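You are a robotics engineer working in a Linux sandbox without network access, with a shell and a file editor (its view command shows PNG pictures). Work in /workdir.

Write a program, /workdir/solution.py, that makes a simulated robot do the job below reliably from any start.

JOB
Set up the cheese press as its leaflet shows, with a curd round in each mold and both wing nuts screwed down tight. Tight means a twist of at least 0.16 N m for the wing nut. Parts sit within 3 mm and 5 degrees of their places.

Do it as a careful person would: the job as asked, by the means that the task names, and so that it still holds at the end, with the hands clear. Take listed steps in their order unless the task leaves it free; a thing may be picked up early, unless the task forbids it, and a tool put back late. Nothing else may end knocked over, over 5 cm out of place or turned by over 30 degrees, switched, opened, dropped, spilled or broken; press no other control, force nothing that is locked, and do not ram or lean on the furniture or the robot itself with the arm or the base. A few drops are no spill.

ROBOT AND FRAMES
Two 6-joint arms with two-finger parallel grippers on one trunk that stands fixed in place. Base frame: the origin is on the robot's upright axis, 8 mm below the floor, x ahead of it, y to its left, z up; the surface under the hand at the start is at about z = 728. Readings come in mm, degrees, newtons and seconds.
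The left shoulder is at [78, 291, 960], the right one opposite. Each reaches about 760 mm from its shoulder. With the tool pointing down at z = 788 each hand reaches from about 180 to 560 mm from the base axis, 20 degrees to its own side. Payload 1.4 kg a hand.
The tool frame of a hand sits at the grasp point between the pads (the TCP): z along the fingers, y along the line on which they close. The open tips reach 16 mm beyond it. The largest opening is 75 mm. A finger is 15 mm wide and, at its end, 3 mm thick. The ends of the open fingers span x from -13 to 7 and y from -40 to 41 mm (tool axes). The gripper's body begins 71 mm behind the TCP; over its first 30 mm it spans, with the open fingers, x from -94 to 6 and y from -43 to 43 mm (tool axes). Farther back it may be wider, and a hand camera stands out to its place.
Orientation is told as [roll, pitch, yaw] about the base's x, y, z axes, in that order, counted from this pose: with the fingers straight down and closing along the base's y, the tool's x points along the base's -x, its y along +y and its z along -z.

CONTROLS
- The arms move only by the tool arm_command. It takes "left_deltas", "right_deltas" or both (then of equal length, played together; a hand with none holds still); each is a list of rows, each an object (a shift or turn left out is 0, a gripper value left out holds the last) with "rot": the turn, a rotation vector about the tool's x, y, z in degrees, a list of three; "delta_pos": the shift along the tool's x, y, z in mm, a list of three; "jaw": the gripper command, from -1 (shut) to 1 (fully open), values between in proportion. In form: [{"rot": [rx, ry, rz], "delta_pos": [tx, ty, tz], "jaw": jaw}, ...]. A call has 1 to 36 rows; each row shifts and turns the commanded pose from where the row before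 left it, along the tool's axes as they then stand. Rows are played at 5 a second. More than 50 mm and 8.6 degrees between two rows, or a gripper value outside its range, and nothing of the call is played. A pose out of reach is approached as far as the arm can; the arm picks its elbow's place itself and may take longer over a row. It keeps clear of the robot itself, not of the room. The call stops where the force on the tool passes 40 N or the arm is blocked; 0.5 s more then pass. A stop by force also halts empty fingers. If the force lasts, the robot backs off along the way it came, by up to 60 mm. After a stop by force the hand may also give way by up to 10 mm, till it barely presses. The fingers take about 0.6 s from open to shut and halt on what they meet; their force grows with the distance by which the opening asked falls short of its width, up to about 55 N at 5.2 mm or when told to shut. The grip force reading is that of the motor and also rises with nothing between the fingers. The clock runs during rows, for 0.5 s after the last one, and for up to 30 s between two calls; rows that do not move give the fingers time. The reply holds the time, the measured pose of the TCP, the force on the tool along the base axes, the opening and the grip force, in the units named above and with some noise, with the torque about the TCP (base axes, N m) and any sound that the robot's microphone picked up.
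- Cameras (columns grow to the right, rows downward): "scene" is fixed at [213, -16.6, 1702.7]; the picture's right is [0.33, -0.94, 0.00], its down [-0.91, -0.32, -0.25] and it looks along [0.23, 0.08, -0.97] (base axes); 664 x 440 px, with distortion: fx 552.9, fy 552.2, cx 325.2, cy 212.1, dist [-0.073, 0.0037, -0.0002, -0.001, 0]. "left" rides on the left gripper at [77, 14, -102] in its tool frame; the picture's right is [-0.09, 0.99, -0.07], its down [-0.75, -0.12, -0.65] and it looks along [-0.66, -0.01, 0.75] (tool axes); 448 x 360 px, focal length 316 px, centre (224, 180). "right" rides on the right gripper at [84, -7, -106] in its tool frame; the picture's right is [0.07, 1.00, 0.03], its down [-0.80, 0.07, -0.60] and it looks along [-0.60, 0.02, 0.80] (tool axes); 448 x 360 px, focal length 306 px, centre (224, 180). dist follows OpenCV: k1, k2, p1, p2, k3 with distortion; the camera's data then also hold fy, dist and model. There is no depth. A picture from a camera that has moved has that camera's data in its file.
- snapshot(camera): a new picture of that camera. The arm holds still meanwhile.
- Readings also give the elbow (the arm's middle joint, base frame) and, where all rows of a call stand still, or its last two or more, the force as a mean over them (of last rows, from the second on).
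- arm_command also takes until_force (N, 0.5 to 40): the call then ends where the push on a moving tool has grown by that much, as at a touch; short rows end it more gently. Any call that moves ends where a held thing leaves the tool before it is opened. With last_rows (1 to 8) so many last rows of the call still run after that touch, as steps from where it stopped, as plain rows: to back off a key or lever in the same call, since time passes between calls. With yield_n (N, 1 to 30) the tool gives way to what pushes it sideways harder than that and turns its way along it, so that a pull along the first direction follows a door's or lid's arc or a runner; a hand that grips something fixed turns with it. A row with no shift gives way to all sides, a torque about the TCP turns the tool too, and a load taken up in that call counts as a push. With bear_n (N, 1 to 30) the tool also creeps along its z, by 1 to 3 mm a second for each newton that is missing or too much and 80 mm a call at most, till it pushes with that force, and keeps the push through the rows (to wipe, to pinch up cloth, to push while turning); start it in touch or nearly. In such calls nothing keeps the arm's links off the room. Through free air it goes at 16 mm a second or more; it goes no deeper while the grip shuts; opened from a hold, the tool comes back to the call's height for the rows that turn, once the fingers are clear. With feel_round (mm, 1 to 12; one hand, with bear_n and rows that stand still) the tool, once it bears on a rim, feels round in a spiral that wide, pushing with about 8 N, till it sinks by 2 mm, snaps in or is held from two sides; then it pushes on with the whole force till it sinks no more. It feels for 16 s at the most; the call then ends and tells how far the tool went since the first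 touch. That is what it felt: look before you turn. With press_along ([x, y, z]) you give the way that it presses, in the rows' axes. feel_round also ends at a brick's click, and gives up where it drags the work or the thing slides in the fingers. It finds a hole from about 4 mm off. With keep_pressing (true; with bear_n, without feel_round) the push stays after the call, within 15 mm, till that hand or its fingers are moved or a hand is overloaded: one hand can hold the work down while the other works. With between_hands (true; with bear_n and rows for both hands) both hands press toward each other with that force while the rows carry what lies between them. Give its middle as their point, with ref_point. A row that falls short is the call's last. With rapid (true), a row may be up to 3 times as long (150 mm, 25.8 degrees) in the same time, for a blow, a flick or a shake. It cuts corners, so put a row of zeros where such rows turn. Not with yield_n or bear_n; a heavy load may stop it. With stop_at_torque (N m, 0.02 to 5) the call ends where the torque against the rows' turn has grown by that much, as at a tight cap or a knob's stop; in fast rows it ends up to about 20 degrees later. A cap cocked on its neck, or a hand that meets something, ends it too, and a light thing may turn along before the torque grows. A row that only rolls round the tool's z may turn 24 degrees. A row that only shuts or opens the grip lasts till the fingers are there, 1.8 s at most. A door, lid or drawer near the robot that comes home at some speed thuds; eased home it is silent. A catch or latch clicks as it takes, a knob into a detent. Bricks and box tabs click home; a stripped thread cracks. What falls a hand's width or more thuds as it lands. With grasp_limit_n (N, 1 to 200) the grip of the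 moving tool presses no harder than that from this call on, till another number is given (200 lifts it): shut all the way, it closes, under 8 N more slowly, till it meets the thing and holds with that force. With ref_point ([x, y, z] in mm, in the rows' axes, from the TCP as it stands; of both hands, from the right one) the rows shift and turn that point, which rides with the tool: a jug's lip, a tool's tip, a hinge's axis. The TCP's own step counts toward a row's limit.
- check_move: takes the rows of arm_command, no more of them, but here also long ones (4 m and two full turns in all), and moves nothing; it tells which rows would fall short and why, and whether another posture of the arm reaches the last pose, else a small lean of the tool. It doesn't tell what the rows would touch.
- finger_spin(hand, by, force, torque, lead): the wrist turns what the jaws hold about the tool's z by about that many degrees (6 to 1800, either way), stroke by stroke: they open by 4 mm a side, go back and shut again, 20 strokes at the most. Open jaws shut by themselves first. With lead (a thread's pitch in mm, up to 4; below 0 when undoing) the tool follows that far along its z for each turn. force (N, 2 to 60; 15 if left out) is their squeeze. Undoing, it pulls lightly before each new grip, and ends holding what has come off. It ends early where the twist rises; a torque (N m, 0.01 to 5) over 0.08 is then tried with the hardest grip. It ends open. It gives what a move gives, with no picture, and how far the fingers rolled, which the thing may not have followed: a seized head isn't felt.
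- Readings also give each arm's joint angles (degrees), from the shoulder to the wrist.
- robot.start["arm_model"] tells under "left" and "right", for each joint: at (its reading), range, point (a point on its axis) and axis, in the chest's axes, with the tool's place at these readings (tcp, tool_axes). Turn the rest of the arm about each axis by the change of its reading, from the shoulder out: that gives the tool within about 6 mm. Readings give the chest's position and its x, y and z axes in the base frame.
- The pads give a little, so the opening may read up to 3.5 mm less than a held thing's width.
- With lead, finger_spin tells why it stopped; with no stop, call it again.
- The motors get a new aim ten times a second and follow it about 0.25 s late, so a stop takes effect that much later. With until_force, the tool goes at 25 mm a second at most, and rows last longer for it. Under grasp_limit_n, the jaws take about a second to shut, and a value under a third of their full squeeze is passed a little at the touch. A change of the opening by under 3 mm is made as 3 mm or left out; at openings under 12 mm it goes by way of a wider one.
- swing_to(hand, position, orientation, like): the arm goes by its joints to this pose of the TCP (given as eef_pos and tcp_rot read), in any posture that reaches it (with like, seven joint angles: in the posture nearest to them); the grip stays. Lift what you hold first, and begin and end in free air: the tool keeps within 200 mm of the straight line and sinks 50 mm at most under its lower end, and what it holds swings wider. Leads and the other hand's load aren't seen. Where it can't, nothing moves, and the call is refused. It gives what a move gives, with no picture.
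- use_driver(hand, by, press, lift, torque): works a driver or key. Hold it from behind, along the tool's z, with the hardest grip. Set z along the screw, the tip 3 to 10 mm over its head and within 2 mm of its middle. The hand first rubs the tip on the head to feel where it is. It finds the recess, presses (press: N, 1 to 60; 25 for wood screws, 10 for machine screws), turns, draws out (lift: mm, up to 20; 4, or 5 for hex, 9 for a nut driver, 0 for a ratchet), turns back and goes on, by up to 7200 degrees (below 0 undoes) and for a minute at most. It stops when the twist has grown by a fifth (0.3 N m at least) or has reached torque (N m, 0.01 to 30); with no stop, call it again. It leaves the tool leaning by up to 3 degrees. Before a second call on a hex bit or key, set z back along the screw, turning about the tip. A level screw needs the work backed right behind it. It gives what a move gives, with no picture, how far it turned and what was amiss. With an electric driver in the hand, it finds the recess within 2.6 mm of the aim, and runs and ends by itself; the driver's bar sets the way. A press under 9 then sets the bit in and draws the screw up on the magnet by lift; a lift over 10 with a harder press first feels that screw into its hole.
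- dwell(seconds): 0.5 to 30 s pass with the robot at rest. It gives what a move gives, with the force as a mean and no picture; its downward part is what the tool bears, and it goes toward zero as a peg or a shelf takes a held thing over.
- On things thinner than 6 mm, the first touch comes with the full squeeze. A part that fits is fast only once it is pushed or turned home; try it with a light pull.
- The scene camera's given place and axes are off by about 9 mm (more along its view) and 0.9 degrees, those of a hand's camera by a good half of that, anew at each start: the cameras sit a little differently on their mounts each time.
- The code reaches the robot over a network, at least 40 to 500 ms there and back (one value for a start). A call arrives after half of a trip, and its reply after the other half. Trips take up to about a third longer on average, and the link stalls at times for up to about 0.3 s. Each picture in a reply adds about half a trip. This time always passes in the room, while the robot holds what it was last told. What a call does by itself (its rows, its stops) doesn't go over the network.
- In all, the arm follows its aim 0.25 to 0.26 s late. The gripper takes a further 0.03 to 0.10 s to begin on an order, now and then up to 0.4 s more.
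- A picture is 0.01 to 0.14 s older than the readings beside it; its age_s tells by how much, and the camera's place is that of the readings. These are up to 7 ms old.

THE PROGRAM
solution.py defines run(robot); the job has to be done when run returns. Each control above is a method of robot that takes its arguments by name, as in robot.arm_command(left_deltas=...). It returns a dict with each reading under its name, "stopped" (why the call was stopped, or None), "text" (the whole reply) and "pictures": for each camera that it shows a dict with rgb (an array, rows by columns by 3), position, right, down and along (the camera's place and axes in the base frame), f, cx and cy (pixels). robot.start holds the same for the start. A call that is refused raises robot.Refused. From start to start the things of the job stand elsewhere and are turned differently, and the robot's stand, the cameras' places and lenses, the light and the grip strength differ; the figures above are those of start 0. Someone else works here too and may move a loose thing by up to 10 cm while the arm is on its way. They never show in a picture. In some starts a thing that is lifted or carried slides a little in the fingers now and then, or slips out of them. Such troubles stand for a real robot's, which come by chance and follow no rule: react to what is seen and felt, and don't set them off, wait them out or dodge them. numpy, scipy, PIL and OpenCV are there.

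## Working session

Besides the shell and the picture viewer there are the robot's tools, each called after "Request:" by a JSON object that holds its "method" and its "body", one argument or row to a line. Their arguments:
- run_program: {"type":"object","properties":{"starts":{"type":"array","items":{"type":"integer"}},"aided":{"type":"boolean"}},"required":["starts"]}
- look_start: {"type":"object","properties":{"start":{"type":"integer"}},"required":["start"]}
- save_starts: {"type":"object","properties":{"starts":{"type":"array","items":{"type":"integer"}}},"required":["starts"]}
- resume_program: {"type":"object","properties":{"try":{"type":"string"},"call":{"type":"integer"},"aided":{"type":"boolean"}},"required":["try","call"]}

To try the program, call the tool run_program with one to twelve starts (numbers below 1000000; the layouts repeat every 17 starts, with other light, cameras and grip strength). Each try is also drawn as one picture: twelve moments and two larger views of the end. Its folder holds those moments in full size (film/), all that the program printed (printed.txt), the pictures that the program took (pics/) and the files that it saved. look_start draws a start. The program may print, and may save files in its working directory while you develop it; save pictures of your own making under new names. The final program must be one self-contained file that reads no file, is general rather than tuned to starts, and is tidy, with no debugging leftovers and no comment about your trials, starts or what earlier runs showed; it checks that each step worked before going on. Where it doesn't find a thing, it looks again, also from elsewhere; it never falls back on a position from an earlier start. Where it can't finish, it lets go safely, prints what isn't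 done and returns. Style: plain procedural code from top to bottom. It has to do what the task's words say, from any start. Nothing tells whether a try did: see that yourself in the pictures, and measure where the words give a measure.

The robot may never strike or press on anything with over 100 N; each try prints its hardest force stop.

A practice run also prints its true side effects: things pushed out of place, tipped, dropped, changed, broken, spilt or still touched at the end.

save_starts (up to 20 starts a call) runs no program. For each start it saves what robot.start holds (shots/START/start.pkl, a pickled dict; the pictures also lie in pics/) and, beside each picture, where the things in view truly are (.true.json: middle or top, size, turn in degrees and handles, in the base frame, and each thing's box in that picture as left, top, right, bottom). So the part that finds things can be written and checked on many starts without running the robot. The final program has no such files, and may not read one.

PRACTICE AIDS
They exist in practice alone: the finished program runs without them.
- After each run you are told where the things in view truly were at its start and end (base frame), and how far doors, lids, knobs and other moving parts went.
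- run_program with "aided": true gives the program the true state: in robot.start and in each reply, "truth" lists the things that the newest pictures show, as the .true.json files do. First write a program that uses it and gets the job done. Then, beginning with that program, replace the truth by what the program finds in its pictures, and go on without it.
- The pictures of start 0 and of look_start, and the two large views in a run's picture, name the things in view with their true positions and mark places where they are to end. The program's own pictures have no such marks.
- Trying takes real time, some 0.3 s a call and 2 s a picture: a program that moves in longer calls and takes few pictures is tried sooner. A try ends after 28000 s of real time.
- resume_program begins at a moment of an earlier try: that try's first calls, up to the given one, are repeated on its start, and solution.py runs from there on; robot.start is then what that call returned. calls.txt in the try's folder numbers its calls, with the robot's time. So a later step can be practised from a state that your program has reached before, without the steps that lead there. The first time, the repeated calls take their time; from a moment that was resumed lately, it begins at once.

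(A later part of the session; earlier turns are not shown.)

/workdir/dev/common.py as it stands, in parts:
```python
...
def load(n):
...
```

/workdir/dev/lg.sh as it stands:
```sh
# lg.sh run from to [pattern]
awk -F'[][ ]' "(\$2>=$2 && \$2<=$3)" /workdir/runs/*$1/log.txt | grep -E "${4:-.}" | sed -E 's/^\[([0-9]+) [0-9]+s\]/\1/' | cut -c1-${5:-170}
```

```bash
cd /workdir/src; cat p8_set.py
```

```text
# ---------------------------------------------------------------- setting the parts up

# In the leaflet's order: each kind's distance from the base's middle, the height of its place, and
# the height of the top of what it has to pass over or into on its way there.
STACK = {'pan': (0, 27, ROD_TOP), 'curd': (SEAT_X, 34, 34), 'mold': (SEAT_X, 30, 70.4),
         'follower': (SEAT_X, 70.4, 87.6), 'bar': (0, 110.6, ROD_TOP), 'spring': (ROD_X, 128, ROD_TOP),
         'washer': (ROD_X, 153, ROD_TOP), 'nut': (ROD_X, ROD_TOP - 3.3, ROD_TOP)}
PLACES = [(kind, side * STACK[kind][0]) for kind in STACK for side in (1, -1)[:COUNTS[kind]]]
NUT_SEAT, THREAD_PITCH = 161.7, 1.27
TIGHT = 0.16
LEAD = np.array([6, 6, 6, 1])
SWINGS = (0, 0, 0.45, -0.45, 0.9, -0.9, 0.2, -0.2, 1.35, -1.35)


def press():
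    base = WORLD['base']
    return [base] + [thing for thing in WORLD['things'] if 'rides' in thing]


def part_at(place):
    return next((thing for thing in WORLD['things'] if 'rides' in thing and thing['place'] == place), None)


def on_press(x, height, spin=0):
    return WORLD['base']['pose'] @ frame(np.array([x, 0, height]) * WORLD['scale'], turn(Z * spin))


def in_press(place):
    return point(inv(sized(WORLD['base'])), place)


def about(x, rotation):
    """A turn about a place along a thing's x."""
    return frame(x * WORLD['scale'] * X, rotation) @ frame(-x * WORLD['scale'] * X)


def spin_on_press(pose):
    return heading(pose[:3, 0] @ WORLD['base']['pose'][:3, :3])


def work_spot(base, others):
    """Where both hands reach over the rods best, with few things in the way; and these things."""
    poses = spots_on_board((80, 90, 100), 3)
    poses = poses[(off_board(poses[:, :3, 3]) < -45) & (abs(poses[:, 1, 3]) < 30) & (poses[:, 0, 3] > 310)]
    rods = carry(poses, np.array([X, -X]) * ROD_X)[..., :2]
    far = norm(rods - [shoulder(hand)[:2] for hand in HANDS], axis=-1).max(1)
    blocked = np.array([distance(dict(base, pose=np.eye(4)), carry(inv(poses) @ sized(other), SHAPES[other['kind']]['skin'])
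                                 * [1, 1, 0]).min(1) < 16 for other in others])
    best = (np.exp((far - 375) / 20) + blocked.sum(0) + 2 * abs(poses[:, 0, 0])).argmin()
    return poses[best], [other for other, in_way in zip(others, blocked[:, best]) if in_way]


def shut_in(thing, base, spot):
    """Whether a thing is better taken now than when its turn comes, with the press on the spot."""
    earlier = PLACES[:[kind for kind, _ in PLACES].index(thing['kind'])]
    parts = [new_thing(kind, spot @ frame([x, 0, STACK[kind][1]])) for kind, x in earlier]
    later = rate_picking(thing, [thing, dict(base, pose=spot), *parts])[1].max()
    return later < POOR and rate_picking(thing, lying_about())[1].max() > later + 5


def place_base(base):
    """Clears a spot near the robot and carries the base there."""
    spot, in_way = work_spot(base, lying_about(base))
    log('spot', spot[:3, 3], [thing['kind'] for thing in in_way])
    for thing in lying_about(base):
        if any(thing is other for other in in_way) or shut_in(thing, base, spot):
            move_aside(thing, dict(base, pose=spot))
    hand, goal = fetch(base, [spot], LIFT, -np.inf)
    put_down(hand, goal, goal)
    if norm(base['pose'][:3, 3] - spot[:3, 3]) > 25 or tilt(base['pose']) > 2.5:
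        raise RuntimeError('the base does not stand on its spot')
    base['pose'] = base['pose'] @ frame(rotation=turn(Z * 180 * (base['pose'][1, 0] < 0)))
    WORLD['base'] = base


def measure(thing, spread, views, slack, reaches=NEAR):
    """Fits a thing and the press together."""
    parts, trial = [part for part in press() if part is not thing], dict(thing, rides=None)
    fit([*parts, trial], [freedom(2, 1.5, 0.3, 1)] * len(parts) + [spread], views, reaches, slack)
    thing.update({key: trial[key] for key in ('pose', 'size', 'score', 'scores', 'shown')})
    if sum((part['scores'] - 0.22) @ part['shown'] for part in parts) < 0:
        raise RuntimeError('the press is not where it was')


def sight(hand, *earlier):
    """Measures the held thing with both hands' cameras. Gives its pose in the press's frame."""
    check_width(hand)
    thing, views = ARMS[hand]['held'], [look(hand), look(OTHER[hand]), *earlier]
    slack = [0.2, 1.5, 1.5][:len(views)]
    before, was = thing['pose'], WORLD['base']['pose']
    measure(thing, grip_freedom(hand), views, slack)
    if min(thing['scores'][0], thing['score']) < 0.42:
        fit_in_fingers(hand, views, slack, press())
        measure(thing, grip_freedom(hand), views, slack)
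    log('sight', 'base', (WORLD['base']['pose'] - was)[:3, 3], WORLD['base']['scores'], thing['kind'], (thing['pose'] - before)[:3, 3], turn_of(thing['pose'][:3, :3] @ before[:3, :3].T), thing['scores'], thing['shown'], '%.3f' % (thing['size'][0] / WORLD['scale']), show=(views, [thing, *press()]))
    keep_grip(hand, views[0])
    return inv(sized(WORLD['base'])) @ thing['pose']


def bring(hand, pose, step, rest=2):
    arm = ARMS[hand]
    led = frame(pose[:3, 3] + arm['lead'][:3], turn(Z * arm['lead'][3]) @ pose[:3, :3])
    slide(hand, led @ inv(arm['hold']), step, rest=rest, free=False)
    check_width(hand)


def lower(hand, pose, step, hole=0, gain=0.6, free=False):
    """Takes the held thing down to a pose and learns by what shift and spin the arm misses it.

    Gives the height that is left at a place along the thing's x.
    """
    arm, thing = ARMS[hand], ARMS[hand]['held']
    bring(hand, pose, step)
    miss = np.r_[(thing['pose'] - pose)[:3, 3], turn_of((thing['pose'] @ inv(pose))[:3, :3])[2]]
    arm['lead'] = np.clip(arm['lead'] - np.clip(miss, -3, 3) * [1, 1, free, 0.7] * gain, -LEAD, LEAD)
    log('lower', miss[:3] @ WORLD['base']['pose'][:3, :3], turn_of(arm['held']['pose'][:3, :3] @ pose[:3, :3].T), 'lead', arm['lead'][:3] @ WORLD['base']['pose'][:3, :3], arm['force'])
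    return point(thing['pose'] - pose, hole * X)[2]


def hover(hand, x, spin, moves):
    """Carries the held thing over its place and brings the other hand's camera to watch it there.

    A long thing hides the press from its own hand's camera, so it is also seen lengthwise once. The
    move by which that view corrects the aim is given back.
    """
    arm, (_, low, top) = ARMS[hand], STACK[ARMS[hand]['held']['kind']]
    tools = np.array(moves) @ on_press(x, low, spin) @ inv(arm['hold'])
    travel(hand, posture_for(hand, tools[-1]), rest=3)
    arm.update(ahead=list(posture_for(hand, tools)), lead=np.zeros(4))
    own, closing, place = (tools[-1] @ mount(hand))[:3, 2], tools[-1, :3, 1], on_press(x, top)[:3, 3]
    if not x:
        vantage(OTHER[hand], place, (280, 330, 380), (15, 25, 35, 50), lambda way: -10 * (way @ closing) ** 2 + 2 * way[:, 2])
        lengthwise = look(OTHER[hand])
    vantage(OTHER[hand], place, (200, 240, 280, 330)[not x:], (15, 25, 35, 50),
            lambda way: 3 * norm(cross(way, own), axis=1) - (4 if x else -2) * (way @ closing) ** 2)
    seeming = sight(hand)
    true = seeming if x else sight(hand, lengthwise)
    log('bias', (seeming - true)[:3, 3], turn_of((seeming @ inv(true))[:3, :3]))
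    aim = sized(WORLD['base']) @ seeming @ inv(sized(WORLD['base']) @ true)
    lower(hand, aim @ on_press(x, top + (9 if x else 16), spin), 4, gain=0.7, free=True)
    return aim


def search_step(hand, attempt):
    """A shift of the aim that spirals outward once a few attempts have failed, farthest along the camera's view."""
    step = turn(Z * 137 * attempt) @ X * np.sqrt(max(attempt - 2, 0)) * [0.75, 0.45, 0]
    return frame(turn(Z * heading(ARMS[hand]['tool'][:3, 0])) @ step)


def dip(hand, pose, hole, gain):
    """Lowers the held thing some way past a pose. Gives whether the hole went along."""
    left = lower(hand, shifted(pose, -8 * Z), 3.5, hole, gain)
    return left < 4 or (left < 6.5 and lower(hand, shifted(pose, -12 * Z), 3.5, hole, 0) < min(left + 2, 8))


def thread(hand, x, top, holes, aim):
    """Dips the held thing on to a top again and again, correcting its aim, till it slides down past it.

    holes are the places along the thing's x that meet a top. A thing with two leans toward the first,
    and is swung about the one that is on its rod in search of the other rod.
    """
    thing, lean = ARMS[hand]['held'], turn(Y * 5 * np.sign(holes[0]))
    failed, outside = dict.fromkeys(holes, 0), holes
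    for _ in range(10 + 14 * len(holes)):
        sight(hand)
        misses = [in_press(point(sized(thing), hole * X)) - [x + hole, 0, top] for hole in holes]
        log('thread', *misses)
        outside = [hole for hole, miss in zip(holes, misses) if miss[2] > (-4 if hole in outside else -2) or norm(miss[:2]) > 7]
        if outside:
            hole, alone = outside[0], len(outside) < len(holes)
            swing = alone * SWINGS[failed[hole] % len(SWINGS)]
            level = search_step(hand, failed[holes[0]]) @ aim @ on_press(x, top) @ about(-hole, turn(Z * swing))
            leaning = level @ about(hole, lean)
            bring(hand, shifted(leaning, 8 * Z), 6, 1)
            if not dip(hand, level if alone else leaning, hole, 0.6 if sum(failed.values()) < 3 else 0.35):
                bring(hand, shifted(leaning, (9 if x else 7.5) * Z), 6)
                failed[hole] += 1
        elif lower(hand, aim @ on_press(x, top - 16), 5) < 6:
            return
        else:
            bring(hand, on_press(x, top + (9 if x else 16)), 6)
    raise RuntimeError(f'the {thing["kind"]} does not go into its place')


def settle(hand, x, height):
    """Sets the held thing down again and again till it stands on the middle of its place."""
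    for attempt in range(12):
        if attempt:
            bring(hand, on_press(x, height + (4 if ARMS[hand]['held']['kind'] == 'follower' else 10)), 6, 1)
        lower(hand, on_press(x, height - 1), 3.5)
        miss = sight(hand)[:3, 3] - [x, 0, height]
        log('settle', miss)
        if norm(miss * [1, 1, 0.3]) < 1.1 + attempt / 8:
            return


def stack(thing, x):
    """Takes a part down to its place and lets go of it. Gives the hand that did it."""
    _, low, top = STACK[thing['kind']]
    rise = (max(top, low + 15) - low + 24) * WORLD['scale']
    moves = [on_press(0, top) @ about(0, turn(Y * lean)) @ inv(on_press(0, low)) for lean in (-7, 7) if not x]
    moves += [frame(Z * height) for height in np.linspace(0, rise, 2 + int(rise / 35))]
    hand, goal = fetch(thing, [on_press(x, low)], moves, FAIR if x else 1.6 * FAIR)
    ARMS[hand]['hold'] = ARMS[hand]['hold'] @ inv(goal) @ on_press(x, low)
    aim = hover(hand, x, 0, moves)
    if top > low:
        nearer = np.copysign(ROD_X, in_press(ARMS[hand]['tool'][:3, 3])[0])
        thread(hand, x, top, (0,) if x else (nearer, -nearer), aim)
    for height in np.arange(top - 40, low + 12, -30):
        lower(hand, on_press(x, height), 8)
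    if thing['kind'] in ('curd', 'mold', 'follower', 'spring') or lower(hand, on_press(x, low - 1), 6) > 4:
        settle(hand, x, low)
    let_go(hand, rise)
    return hand


def catch_thread(hand, x, spin):
    """Dips the held nut on to the rod and turns it where it sinks deeper than usual, till it holds against a light pull."""
    heights = [0]
    for attempt in range(24):
        aim = search_step(hand, attempt // 2)
        lower(hand, aim @ on_press(x, ROD_TOP - 3, spin), 3.5)
        miss = sight(hand)[:3, 3] - [x, 0, ROD_TOP]
        log('settle', miss)
        if miss[2] < np.median(heights) + 0.2 and norm(miss[:2]) < 3.5:
            for turned in (50, 100, 150):
                bring(hand, aim @ on_press(x, ROD_TOP - 7, spin - turned), 12)
            bring(hand, aim @ on_press(x, ROD_TOP + 5, spin - 150), 4)
            pulled = sight(hand)[:3, 3] - [x, 0, ROD_TOP]
            log('catch', pulled, ARMS[hand]['force'])
            if -7 < pulled[2] < 1.3 and norm(pulled[:2]) < 5:
                return
            bring(hand, on_press(x, ROD_TOP + 11, spin - 150), 6, 0)
        heights.append(miss[2])
        bring(hand, on_press(x, ROD_TOP + 9, spin), 14, 1)
    raise RuntimeError('the nut does not catch the thread')


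def start_nut(nut, x):
    """Starts a nut on its rod and lets go of it. Gives the hand that did it."""
    moves = [on_press(x, rise, -turned) @ inv(on_press(x, 0))
             for turned, rise in ((150, 30), (150, 0), (100, 0), (50, 0), (0, 0), (0, 27))]
    hand, goal = fetch(nut, [on_press(x, STACK['nut'][1], spin) for spin in range(0, 180, 15)], moves, 0.7 * FAIR)
    hover(hand, x, spin_on_press(goal), moves)
    catch_thread(hand, x, spin_on_press(goal))
    let_go(hand, 30)
    return hand


def sits(thing, place, views, slack):
    """Measures a part, starting from its place on the press. Counts it to the press if it sits there."""
    kind, x = place
    thing.update(pose=on_press(x, thing.get('height', STACK[kind][1]), spin_on_press(thing['pose'])),
                 rides=WORLD['base'], place=place)
    fit(press(), [freedom(3, 2, 0.3, 1)] * len(press()), views, NEAR, slack)
    measure(thing, freedom(2, 2, 3, 2), views, slack, CLOSE)
    if kind == 'nut':
        refit(thing, freedom(1, 1.5, 1, 30), views, slack, press(), 0.42)
    miss = in_press(thing['pose'][:3, 3]) - [x, 0, STACK[kind][1]]
    log('SET', kind, x, miss, tilt(thing['pose']), thing['score'], thing['scores'], thing['shown'], show=(views, [thing, *press()]))
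    thing['height'] = STACK[kind][1] + miss[2]
    if kind == 'nut':
        miss = np.maximum(miss, [-99, -99, 0]) * 0.7
    if thing['score'] < SEEN or norm(miss * [1, 1, 0.7]) > (2.7 if abs(x) == SEAT_X else 3.6) or tilt(thing['pose']) > 6:
        del thing['rides'], thing['height']
        thing['views'] = views
        refit(thing, freedom(4, 6, 8, 10), views, slack, press(), 0.55)
        log('loose', in_press(thing['pose'][:3, 3]), tilt(thing['pose']), thing['score'])
    return 'rides' in thing


def handiness(thing, x):
    """Ranks loose parts for a place: one that is nearly there, one that its twin doesn't hinder, one more to that side.

    A lying nut changes hands, so it suits a place if the hand of the other side can pick it up.
    """
    unlike = [other for other in lying_about() if other is thing or other['kind'] != thing['kind']]
    worth, crosswise = rate_picking(thing, lying_about())[1], 0
    if thing['kind'] == 'nut' and tilt(thing['pose']) > 45:
        crosswise = 1 if worth[int(x > 0)].max() > 0.7 * FAIR else -1
    return (norm(in_press(middle(thing))[:2] - [x, 0]) < 30, worth.max() + 3 > rate_picking(thing, unlike)[1].max(),
            crosswise, middle(thing)[1] * x * (-1 if crosswise else 1))


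def set_up(place):
    """Takes the handiest loose part of its kind to a place on the press, and checks that it sits there."""
    kind, x = place
    loose = [thing for thing in WORLD['things'] if thing['kind'] == kind and 'rides' not in thing]
    if not loose:
        raise RuntimeError(f'no {kind} is to be seen')
    thing = max(loose, key=lambda thing: handiness(thing, x))
    hand = start_nut(thing, x) if kind == 'nut' else stack(thing, x)
    if not sits(thing, place, [look(hand), look(OTHER[hand])], [0.2, 1.5]) and thing['score'] <= FOUND:
        raise RuntimeError(f'the {kind} did not stay at its place')


def stroke(hand, nut, x, spin, last):
    """Turns the gripped nut clockwise, a step at a time, till the last spin or till it is tight.

    It is tight once several readings of the twist, less that of the idle nut, lie well over what is asked.
    What the hand misses the rod by in each part of the turn corrects the next strokes, so as not to rock the press.
    """
    arm, twists = ARMS[hand], nut['twists']
    while spin > last + 3 and not nut.get('tight'):
        rising = max(twists[-3:]) > np.median(twists) + TIGHT / 2
        step = min(5 if rising else 15 if nut['height'] < NUT_SEAT + 2.2 else 45, spin - last)
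        spin, nut['height'] = spin - step, nut['height'] - THREAD_PITCH * step / 360
        nut['pose'] = on_press(x, np.clip(nut['height'], NUT_SEAT, ROD_TOP - 4), spin)
        tool, lead = nut['pose'] @ wing_grip(), nut['leads'][round((spin - last) / 45)]
        if slide(hand, shifted(tool, lead), 18, free=False) or arm['width'] < 0.85 * WING_SPAN * WORLD['scale']:
            return
        lead[:2] = np.clip(lead + (tool - arm['tool'])[:3, 3] * step / 100, -4, 4)[:2]
        twists.append(arm['torque'][2])
        log('twist', '%.0f' % spin, nut['height'], arm['torque'][2], arm['force'], (inv(nut['pose']) @ arm['tool'] @ inv(wing_grip()))[:3, 3], arm['width'])
        nut['tight'] = np.clip(twists[-6:] - np.median(twists) - TIGHT, 0, 0.1).sum() > 0.16


def screw_down(nut, x):
    """Runs a started nut down and tightens it, half a turn at a time."""
    hand = 'left' if x > 0 else 'right'
    spins = np.arange(0, 360, 5)
    tools = [[on_press(x, ROD_TOP, spin - turned) @ wing_grip() for spin in spins] for turned in range(-20, 181, 20)]
    first = spins[room(hand, posture_for(hand, np.array(tools))).min(0).argmax()]
    nut.update(twists=nut.get('twists', [0.08] * 9), leads=np.zeros((5, 3)))
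    park(OTHER[hand])
    ARMS[hand]['opening'] = 62
    travel(hand, posture_for(hand, on_press(x, ROD_TOP + 22, first) @ wing_grip()), rest=3)
    for _ in range(26):
        view = look(hand)
        fit(press(), [freedom(3, 1.5, 0.3, 4)] * len(press()), [view], WIDE, 0.2)
        measure(nut, freedom(0.7, 1, 0.5, 10), [view], [0.2])
        refit(nut, freedom(0.7, 1, 0.5, 30), [view], [0.2], press(), 0.42)
        spin = first + 20 - (first + 20 - spin_on_press(nut['pose'])) % 180
        log('stroke', '%.0f' % first, '%.0f' % spin, in_press(nut['pose'][:3, 3]), nut['score'], WORLD['base']['score'], middle(WORLD['base']), heading(WORLD['base']['pose'][:3, 0]), show=([view], [nut, *press()]))
        if nut['score'] < SEEN or norm(in_press(nut['pose'][:3, 3])[:2] - [x, 0]) > 4:
            raise RuntimeError('the nut is not on its rod')
        nut['height'] = max(nut['height'], in_press(nut['pose'][:3, 3])[2] - 2)
        arrive(hand, on_press(x, max(nut['height'], NUT_SEAT), spin) @ wing_grip(), 2.5)
        set_jaws(hand, 0)
        if abs(ARMS[hand]['width'] / WORLD['scale'] - WING_SPAN) < 4:
            stroke(hand, nut, x, spin, first - 180)
        relax(hand)
        set_jaws(hand, 62)
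        if nut.get('tight'):
            slide(hand, shifted(ARMS[hand]['tool'], 32 * Z))
            return
        for spin in (first - 90, first):
            slide(hand, on_press(x, max(nut['height'], NUT_SEAT) + 3, spin) @ wing_grip(), 24, rest=2 * (spin == first))
    raise RuntimeError('a nut does not get tight')
```

```bash
cd /workdir/dev; cat ed.py; python - <<'E'
import glob,pickle,os
for d in sorted(glob.glob('/workdir/runs/03[2-5]*')):
    f=d+'/ck0.pkl'
    if os.path.exists(f):
        A,W=pickle.load(open(f,'rb')); print(os.path.basename(d),'%.2f'%W['board']['score'],W['board']['size'].round(3),len(W['things']),end=' | ')
E
cd ../src; echo; grep -n '.\{121,\}' p*.py | grep -v ' log(' | cut -c1-200; python -c "import pyflakes" ; python -c "import pycodestyle"
```

```text
import glob
def rep(a,b,n=1):
    hits=[f for f in sorted(glob.glob('/workdir/src/p*.py')) if a in open(f).read()]
    assert len(hits)==1 or (hits and n==0),('hits',hits,a[:80])
    for f in hits:
        s=open(f).read(); assert n==0 or s.count(a)==n,('count',s.count(a),a[:80])
        open(f,'w').write(s.replace(a,b))
def func(name,new):
    import re
    for f in sorted(glob.glob('/workdir/src/p*.py')):
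        s=open(f).read(); m=re.search(r'^def %s\(.*?\n\n\n'%name,s,re.S|re.M)
        if m:
            open(f,'w').write(s[:m.start()]+(new.strip('\n')+'\n\n\n' if new else '')+s[m.end():]); return
    raise Exception('no '+name)
032_start136 0.72 [1.021 0.998 1.   ] 15 | 032_start138 0.59 [0.906 1.007 0.993] 15 | 032_start141 0.69 [0.912 0.924 0.986] 15 | 032_start144 0.68 [1.01  0.945 0.996] 15 | 033_start146 0.65 [1.019 0.937 0.99 ] 14 | 033_start147 0.70 [0.962 0.968 0.988] 15 | 033_start150 0.67 [0.987 0.931 0.986] 15 | 033_start152 0.62 [1.004 1.012 1.   ] 15 | 034_start143 0.72 [0.994 1.074 0.994] 14 | 034_start148 0.72 [1.005 1.006 0.995] 15 | 034_start149 0.61 [0.967 1.015 0.998] 15 | 034_start151 0.80 [0.954 0.999 0.997] 15 | 035_start139 0.61 [1.024 0.972 0.998] 15 | 035_start140 0.66 [0.956 1.069 0.997] 15 | 035_start145 0.65 [1.02  1.043 0.994] 15 | 035_start160 0.72 [0.997 1.077 0.994] 15 | 
p2_cam.py:51:    links = chain(view['hand'], true_angles(view['hand'], view['angles'], view['way']) + view['slack'], foot_error(view['hand']))
p3_shape.py:239:            slope[:, 9 * k:9 * k + 9] = np.c_[pull, np.radians(cross(points - pivot, pull)), pull @ pose[:3, :3] * local]
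p5_find.py:20:        tones.append(np.where(shown[..., None], sample(view['colour'], pixels) @ TONE - ARMS[view['hand']]['cast'], np.nan))
p5_find.py:182:    return any(norm(middle(other) - middle(thing)) < 12 or (distance(other, skin) < 0).mean() > 0.12 for other in others)
p6_plan.py:116:    ways.sort(key=lambda way: sum(norm(step * [1, 1, 1, 0.7, 0.5, 0.3]) + 3 for step in np.diff([start, *way, goal], axis=0)))
p6_plan.py:196:    found = [(grip_on(np.array(place) * scale, depth, rotation @ turn(Y * pitch) @ turn(skew[:3] * [14, 5, 4 if width == WING_SPAN else 14]))
p6_plan.py:209:    return np.array([frame(centre, turn(Z * spin) @ turn(X * flip)) @ frame(-centre) for flip in flips for spin in spins])
p7_act.py:52:                known += [thing for thing in detect(kind, views, area, known, leeway)[:wanted] if thing['worth'] > FOUND - 0.03]
p7_act.py:249:    places = itertools.product((280, 340, 400, 460), (-120, -60, 0, 60, 120), WORLD['board']['pose'][2, 3] + [130, 200, 270])
p8_set.py:47:    blocked = np.array([distance(dict(base, pose=np.eye(4)), carry(inv(poses) @ sized(other), SHAPES[other['kind']]['skin'])
p8_set.py:132:        vantage(OTHER[hand], place, (280, 330, 380), (15, 25, 35, 50), lambda way: -10 * (way @ closing) ** 2 + 2 * way[:, 2])
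p8_set.py:168:        outside = [hole for hole, miss in zip(holes, misses) if miss[2] > (-4 if hole in outside else -2) or norm(miss[:2]) > 7]
p8_set.py:218:    """Dips the held nut on to the rod and turns it where it sinks deeper than usual, till it holds against a light pull."""
p8_set.py:264:    if thing['score'] < SEEN or norm(miss * [1, 1, 0.7]) > (2.7 if abs(x) == SEAT_X else 3.6) or tilt(thing['pose']) > 6:
p9_run.py:61:    """Finds the press again and checks which of the newest parts sit on it. Gives those that show near their places instead."""
p9_run.py:86:    return [part for part in parts if 'rides' not in part and part['score'] > FOUND and coloured_right(part, close, 1.3) > 0.3]Traceback (most recent call last):
  File "<string>", line 1, in <module>
    import pyflakes
ModuleNotFoundError: No module named 'pyflakes'
Traceback (most recent call last):
  File "<string>", line 1, in <module>
    import pycodestyle
ModuleNotFoundError: No module named 'pycodestyle'
```

```bash
cd /workdir/dev; bash lg.sh 035_start145 890 1085 'take|direct|found|MISHAP|STEP|spots|moved|review|closed|SET' 170; tail -30 ../runs/035_start145*/printed.txt | cut -c1-200
```

```text
894 STEP 16 ('nut', -84.4)
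894 direct -inf
894 take nut [662.9 9.3 726.6] tilt 89 right 470 -18.4 [0.69 0.32 -0.65] AWKWARD
912 found (array([666.09,  12.64, 727.15]), '91 0.50') (array([794.4 ,  26.2 , 714.01]), '97 0.34')
912 direct -inf
912 take nut [666.1 12.6 727.1] tilt 91 left 0 -inf [0.56 0.39 0.73] AWKWARD
912 MISHAP no hand gets at a nut
967 review [3.1 1.1 -1.2] 0.65
977 SET nut -84.40 [-1.5 1.5 -1.0] 2.14 0.13 [0.07 0.03 0.27 0.06] [75 9 76 57]
977 SET washer -84.40 [0.0 -0.6 -1.9] 1.27 0.39 [0.39 0.00 0.40 0.39] [75 0 75 48]
977 STEP 17 ('nut', -84.4)
977 direct -inf
977 take nut [661.2 12.5 727.3] tilt 93 left 1722 -13.6 [0.38 -0.65 -0.66] AWKWARD
995 found (array([656.98,  11.86, 726.13]), '98 0.38') (array([791.28, -18.33, 713.13]), '82 0.29')
995 direct -inf
995 take nut [657.0 11.9 726.1] tilt 98 left 1699 -19.1 [0.35 -0.66 -0.66] AWKWARD
1005 found (array([657.66,  11.73, 725.29]), '95 0.37') (array([788.24,   6.69, 714.61]), '80 0.30')
1005 direct -inf
1005 take nut [657.7 11.7 725.3] tilt 95 left 1674 -33.9 [0.34 -0.69 -0.64] AWKWARD
1015 found (array([657.87,  11.85, 725.69]), '98 0.38') (array([788.  ,  -6.56, 714.54]), '77 0.30')
1015 direct -inf
1015 take nut [657.9 11.9 725.7] tilt 98 left 1699 -29.6 [0.37 -0.64 -0.68] AWKWARD
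1023 closed nut 10.40 12.79
1034 closed nut 40.10 40.93
1040 spots nut right -2 [468.0 -240.0] tipped 0
1051 moved nut [-0.13 0.32 0.09] [0.02 0.17 -0.05] [0.50 0.00] [92 0]
1051 direct -3.3
1051 take nut [467.9 -239.7 728.2] tilt 0 right 10 -3.3 [-0.00 0.00 -1.00] 
1058 closed nut 40.10 40.93
1080 SET nut -84.40 [-0.14 0.15 0.46] 0.79 0.57 [0.73 0.46] [86 86]
1080 STEP 18 ('nut', -84.4)
Mishap: no hand gets at a nut.
at step 16 ('nut', -84.4)
   [985 1707s] arm_command left hand out of reach, approached as far as the arm can: row 1 (row 1: the arm is stretched; short by 0.0 mm and 3.0 degrees) | left joints allow a turn about the tool's z 
undone 0 []
real 3810 s, robot 3510 s
```

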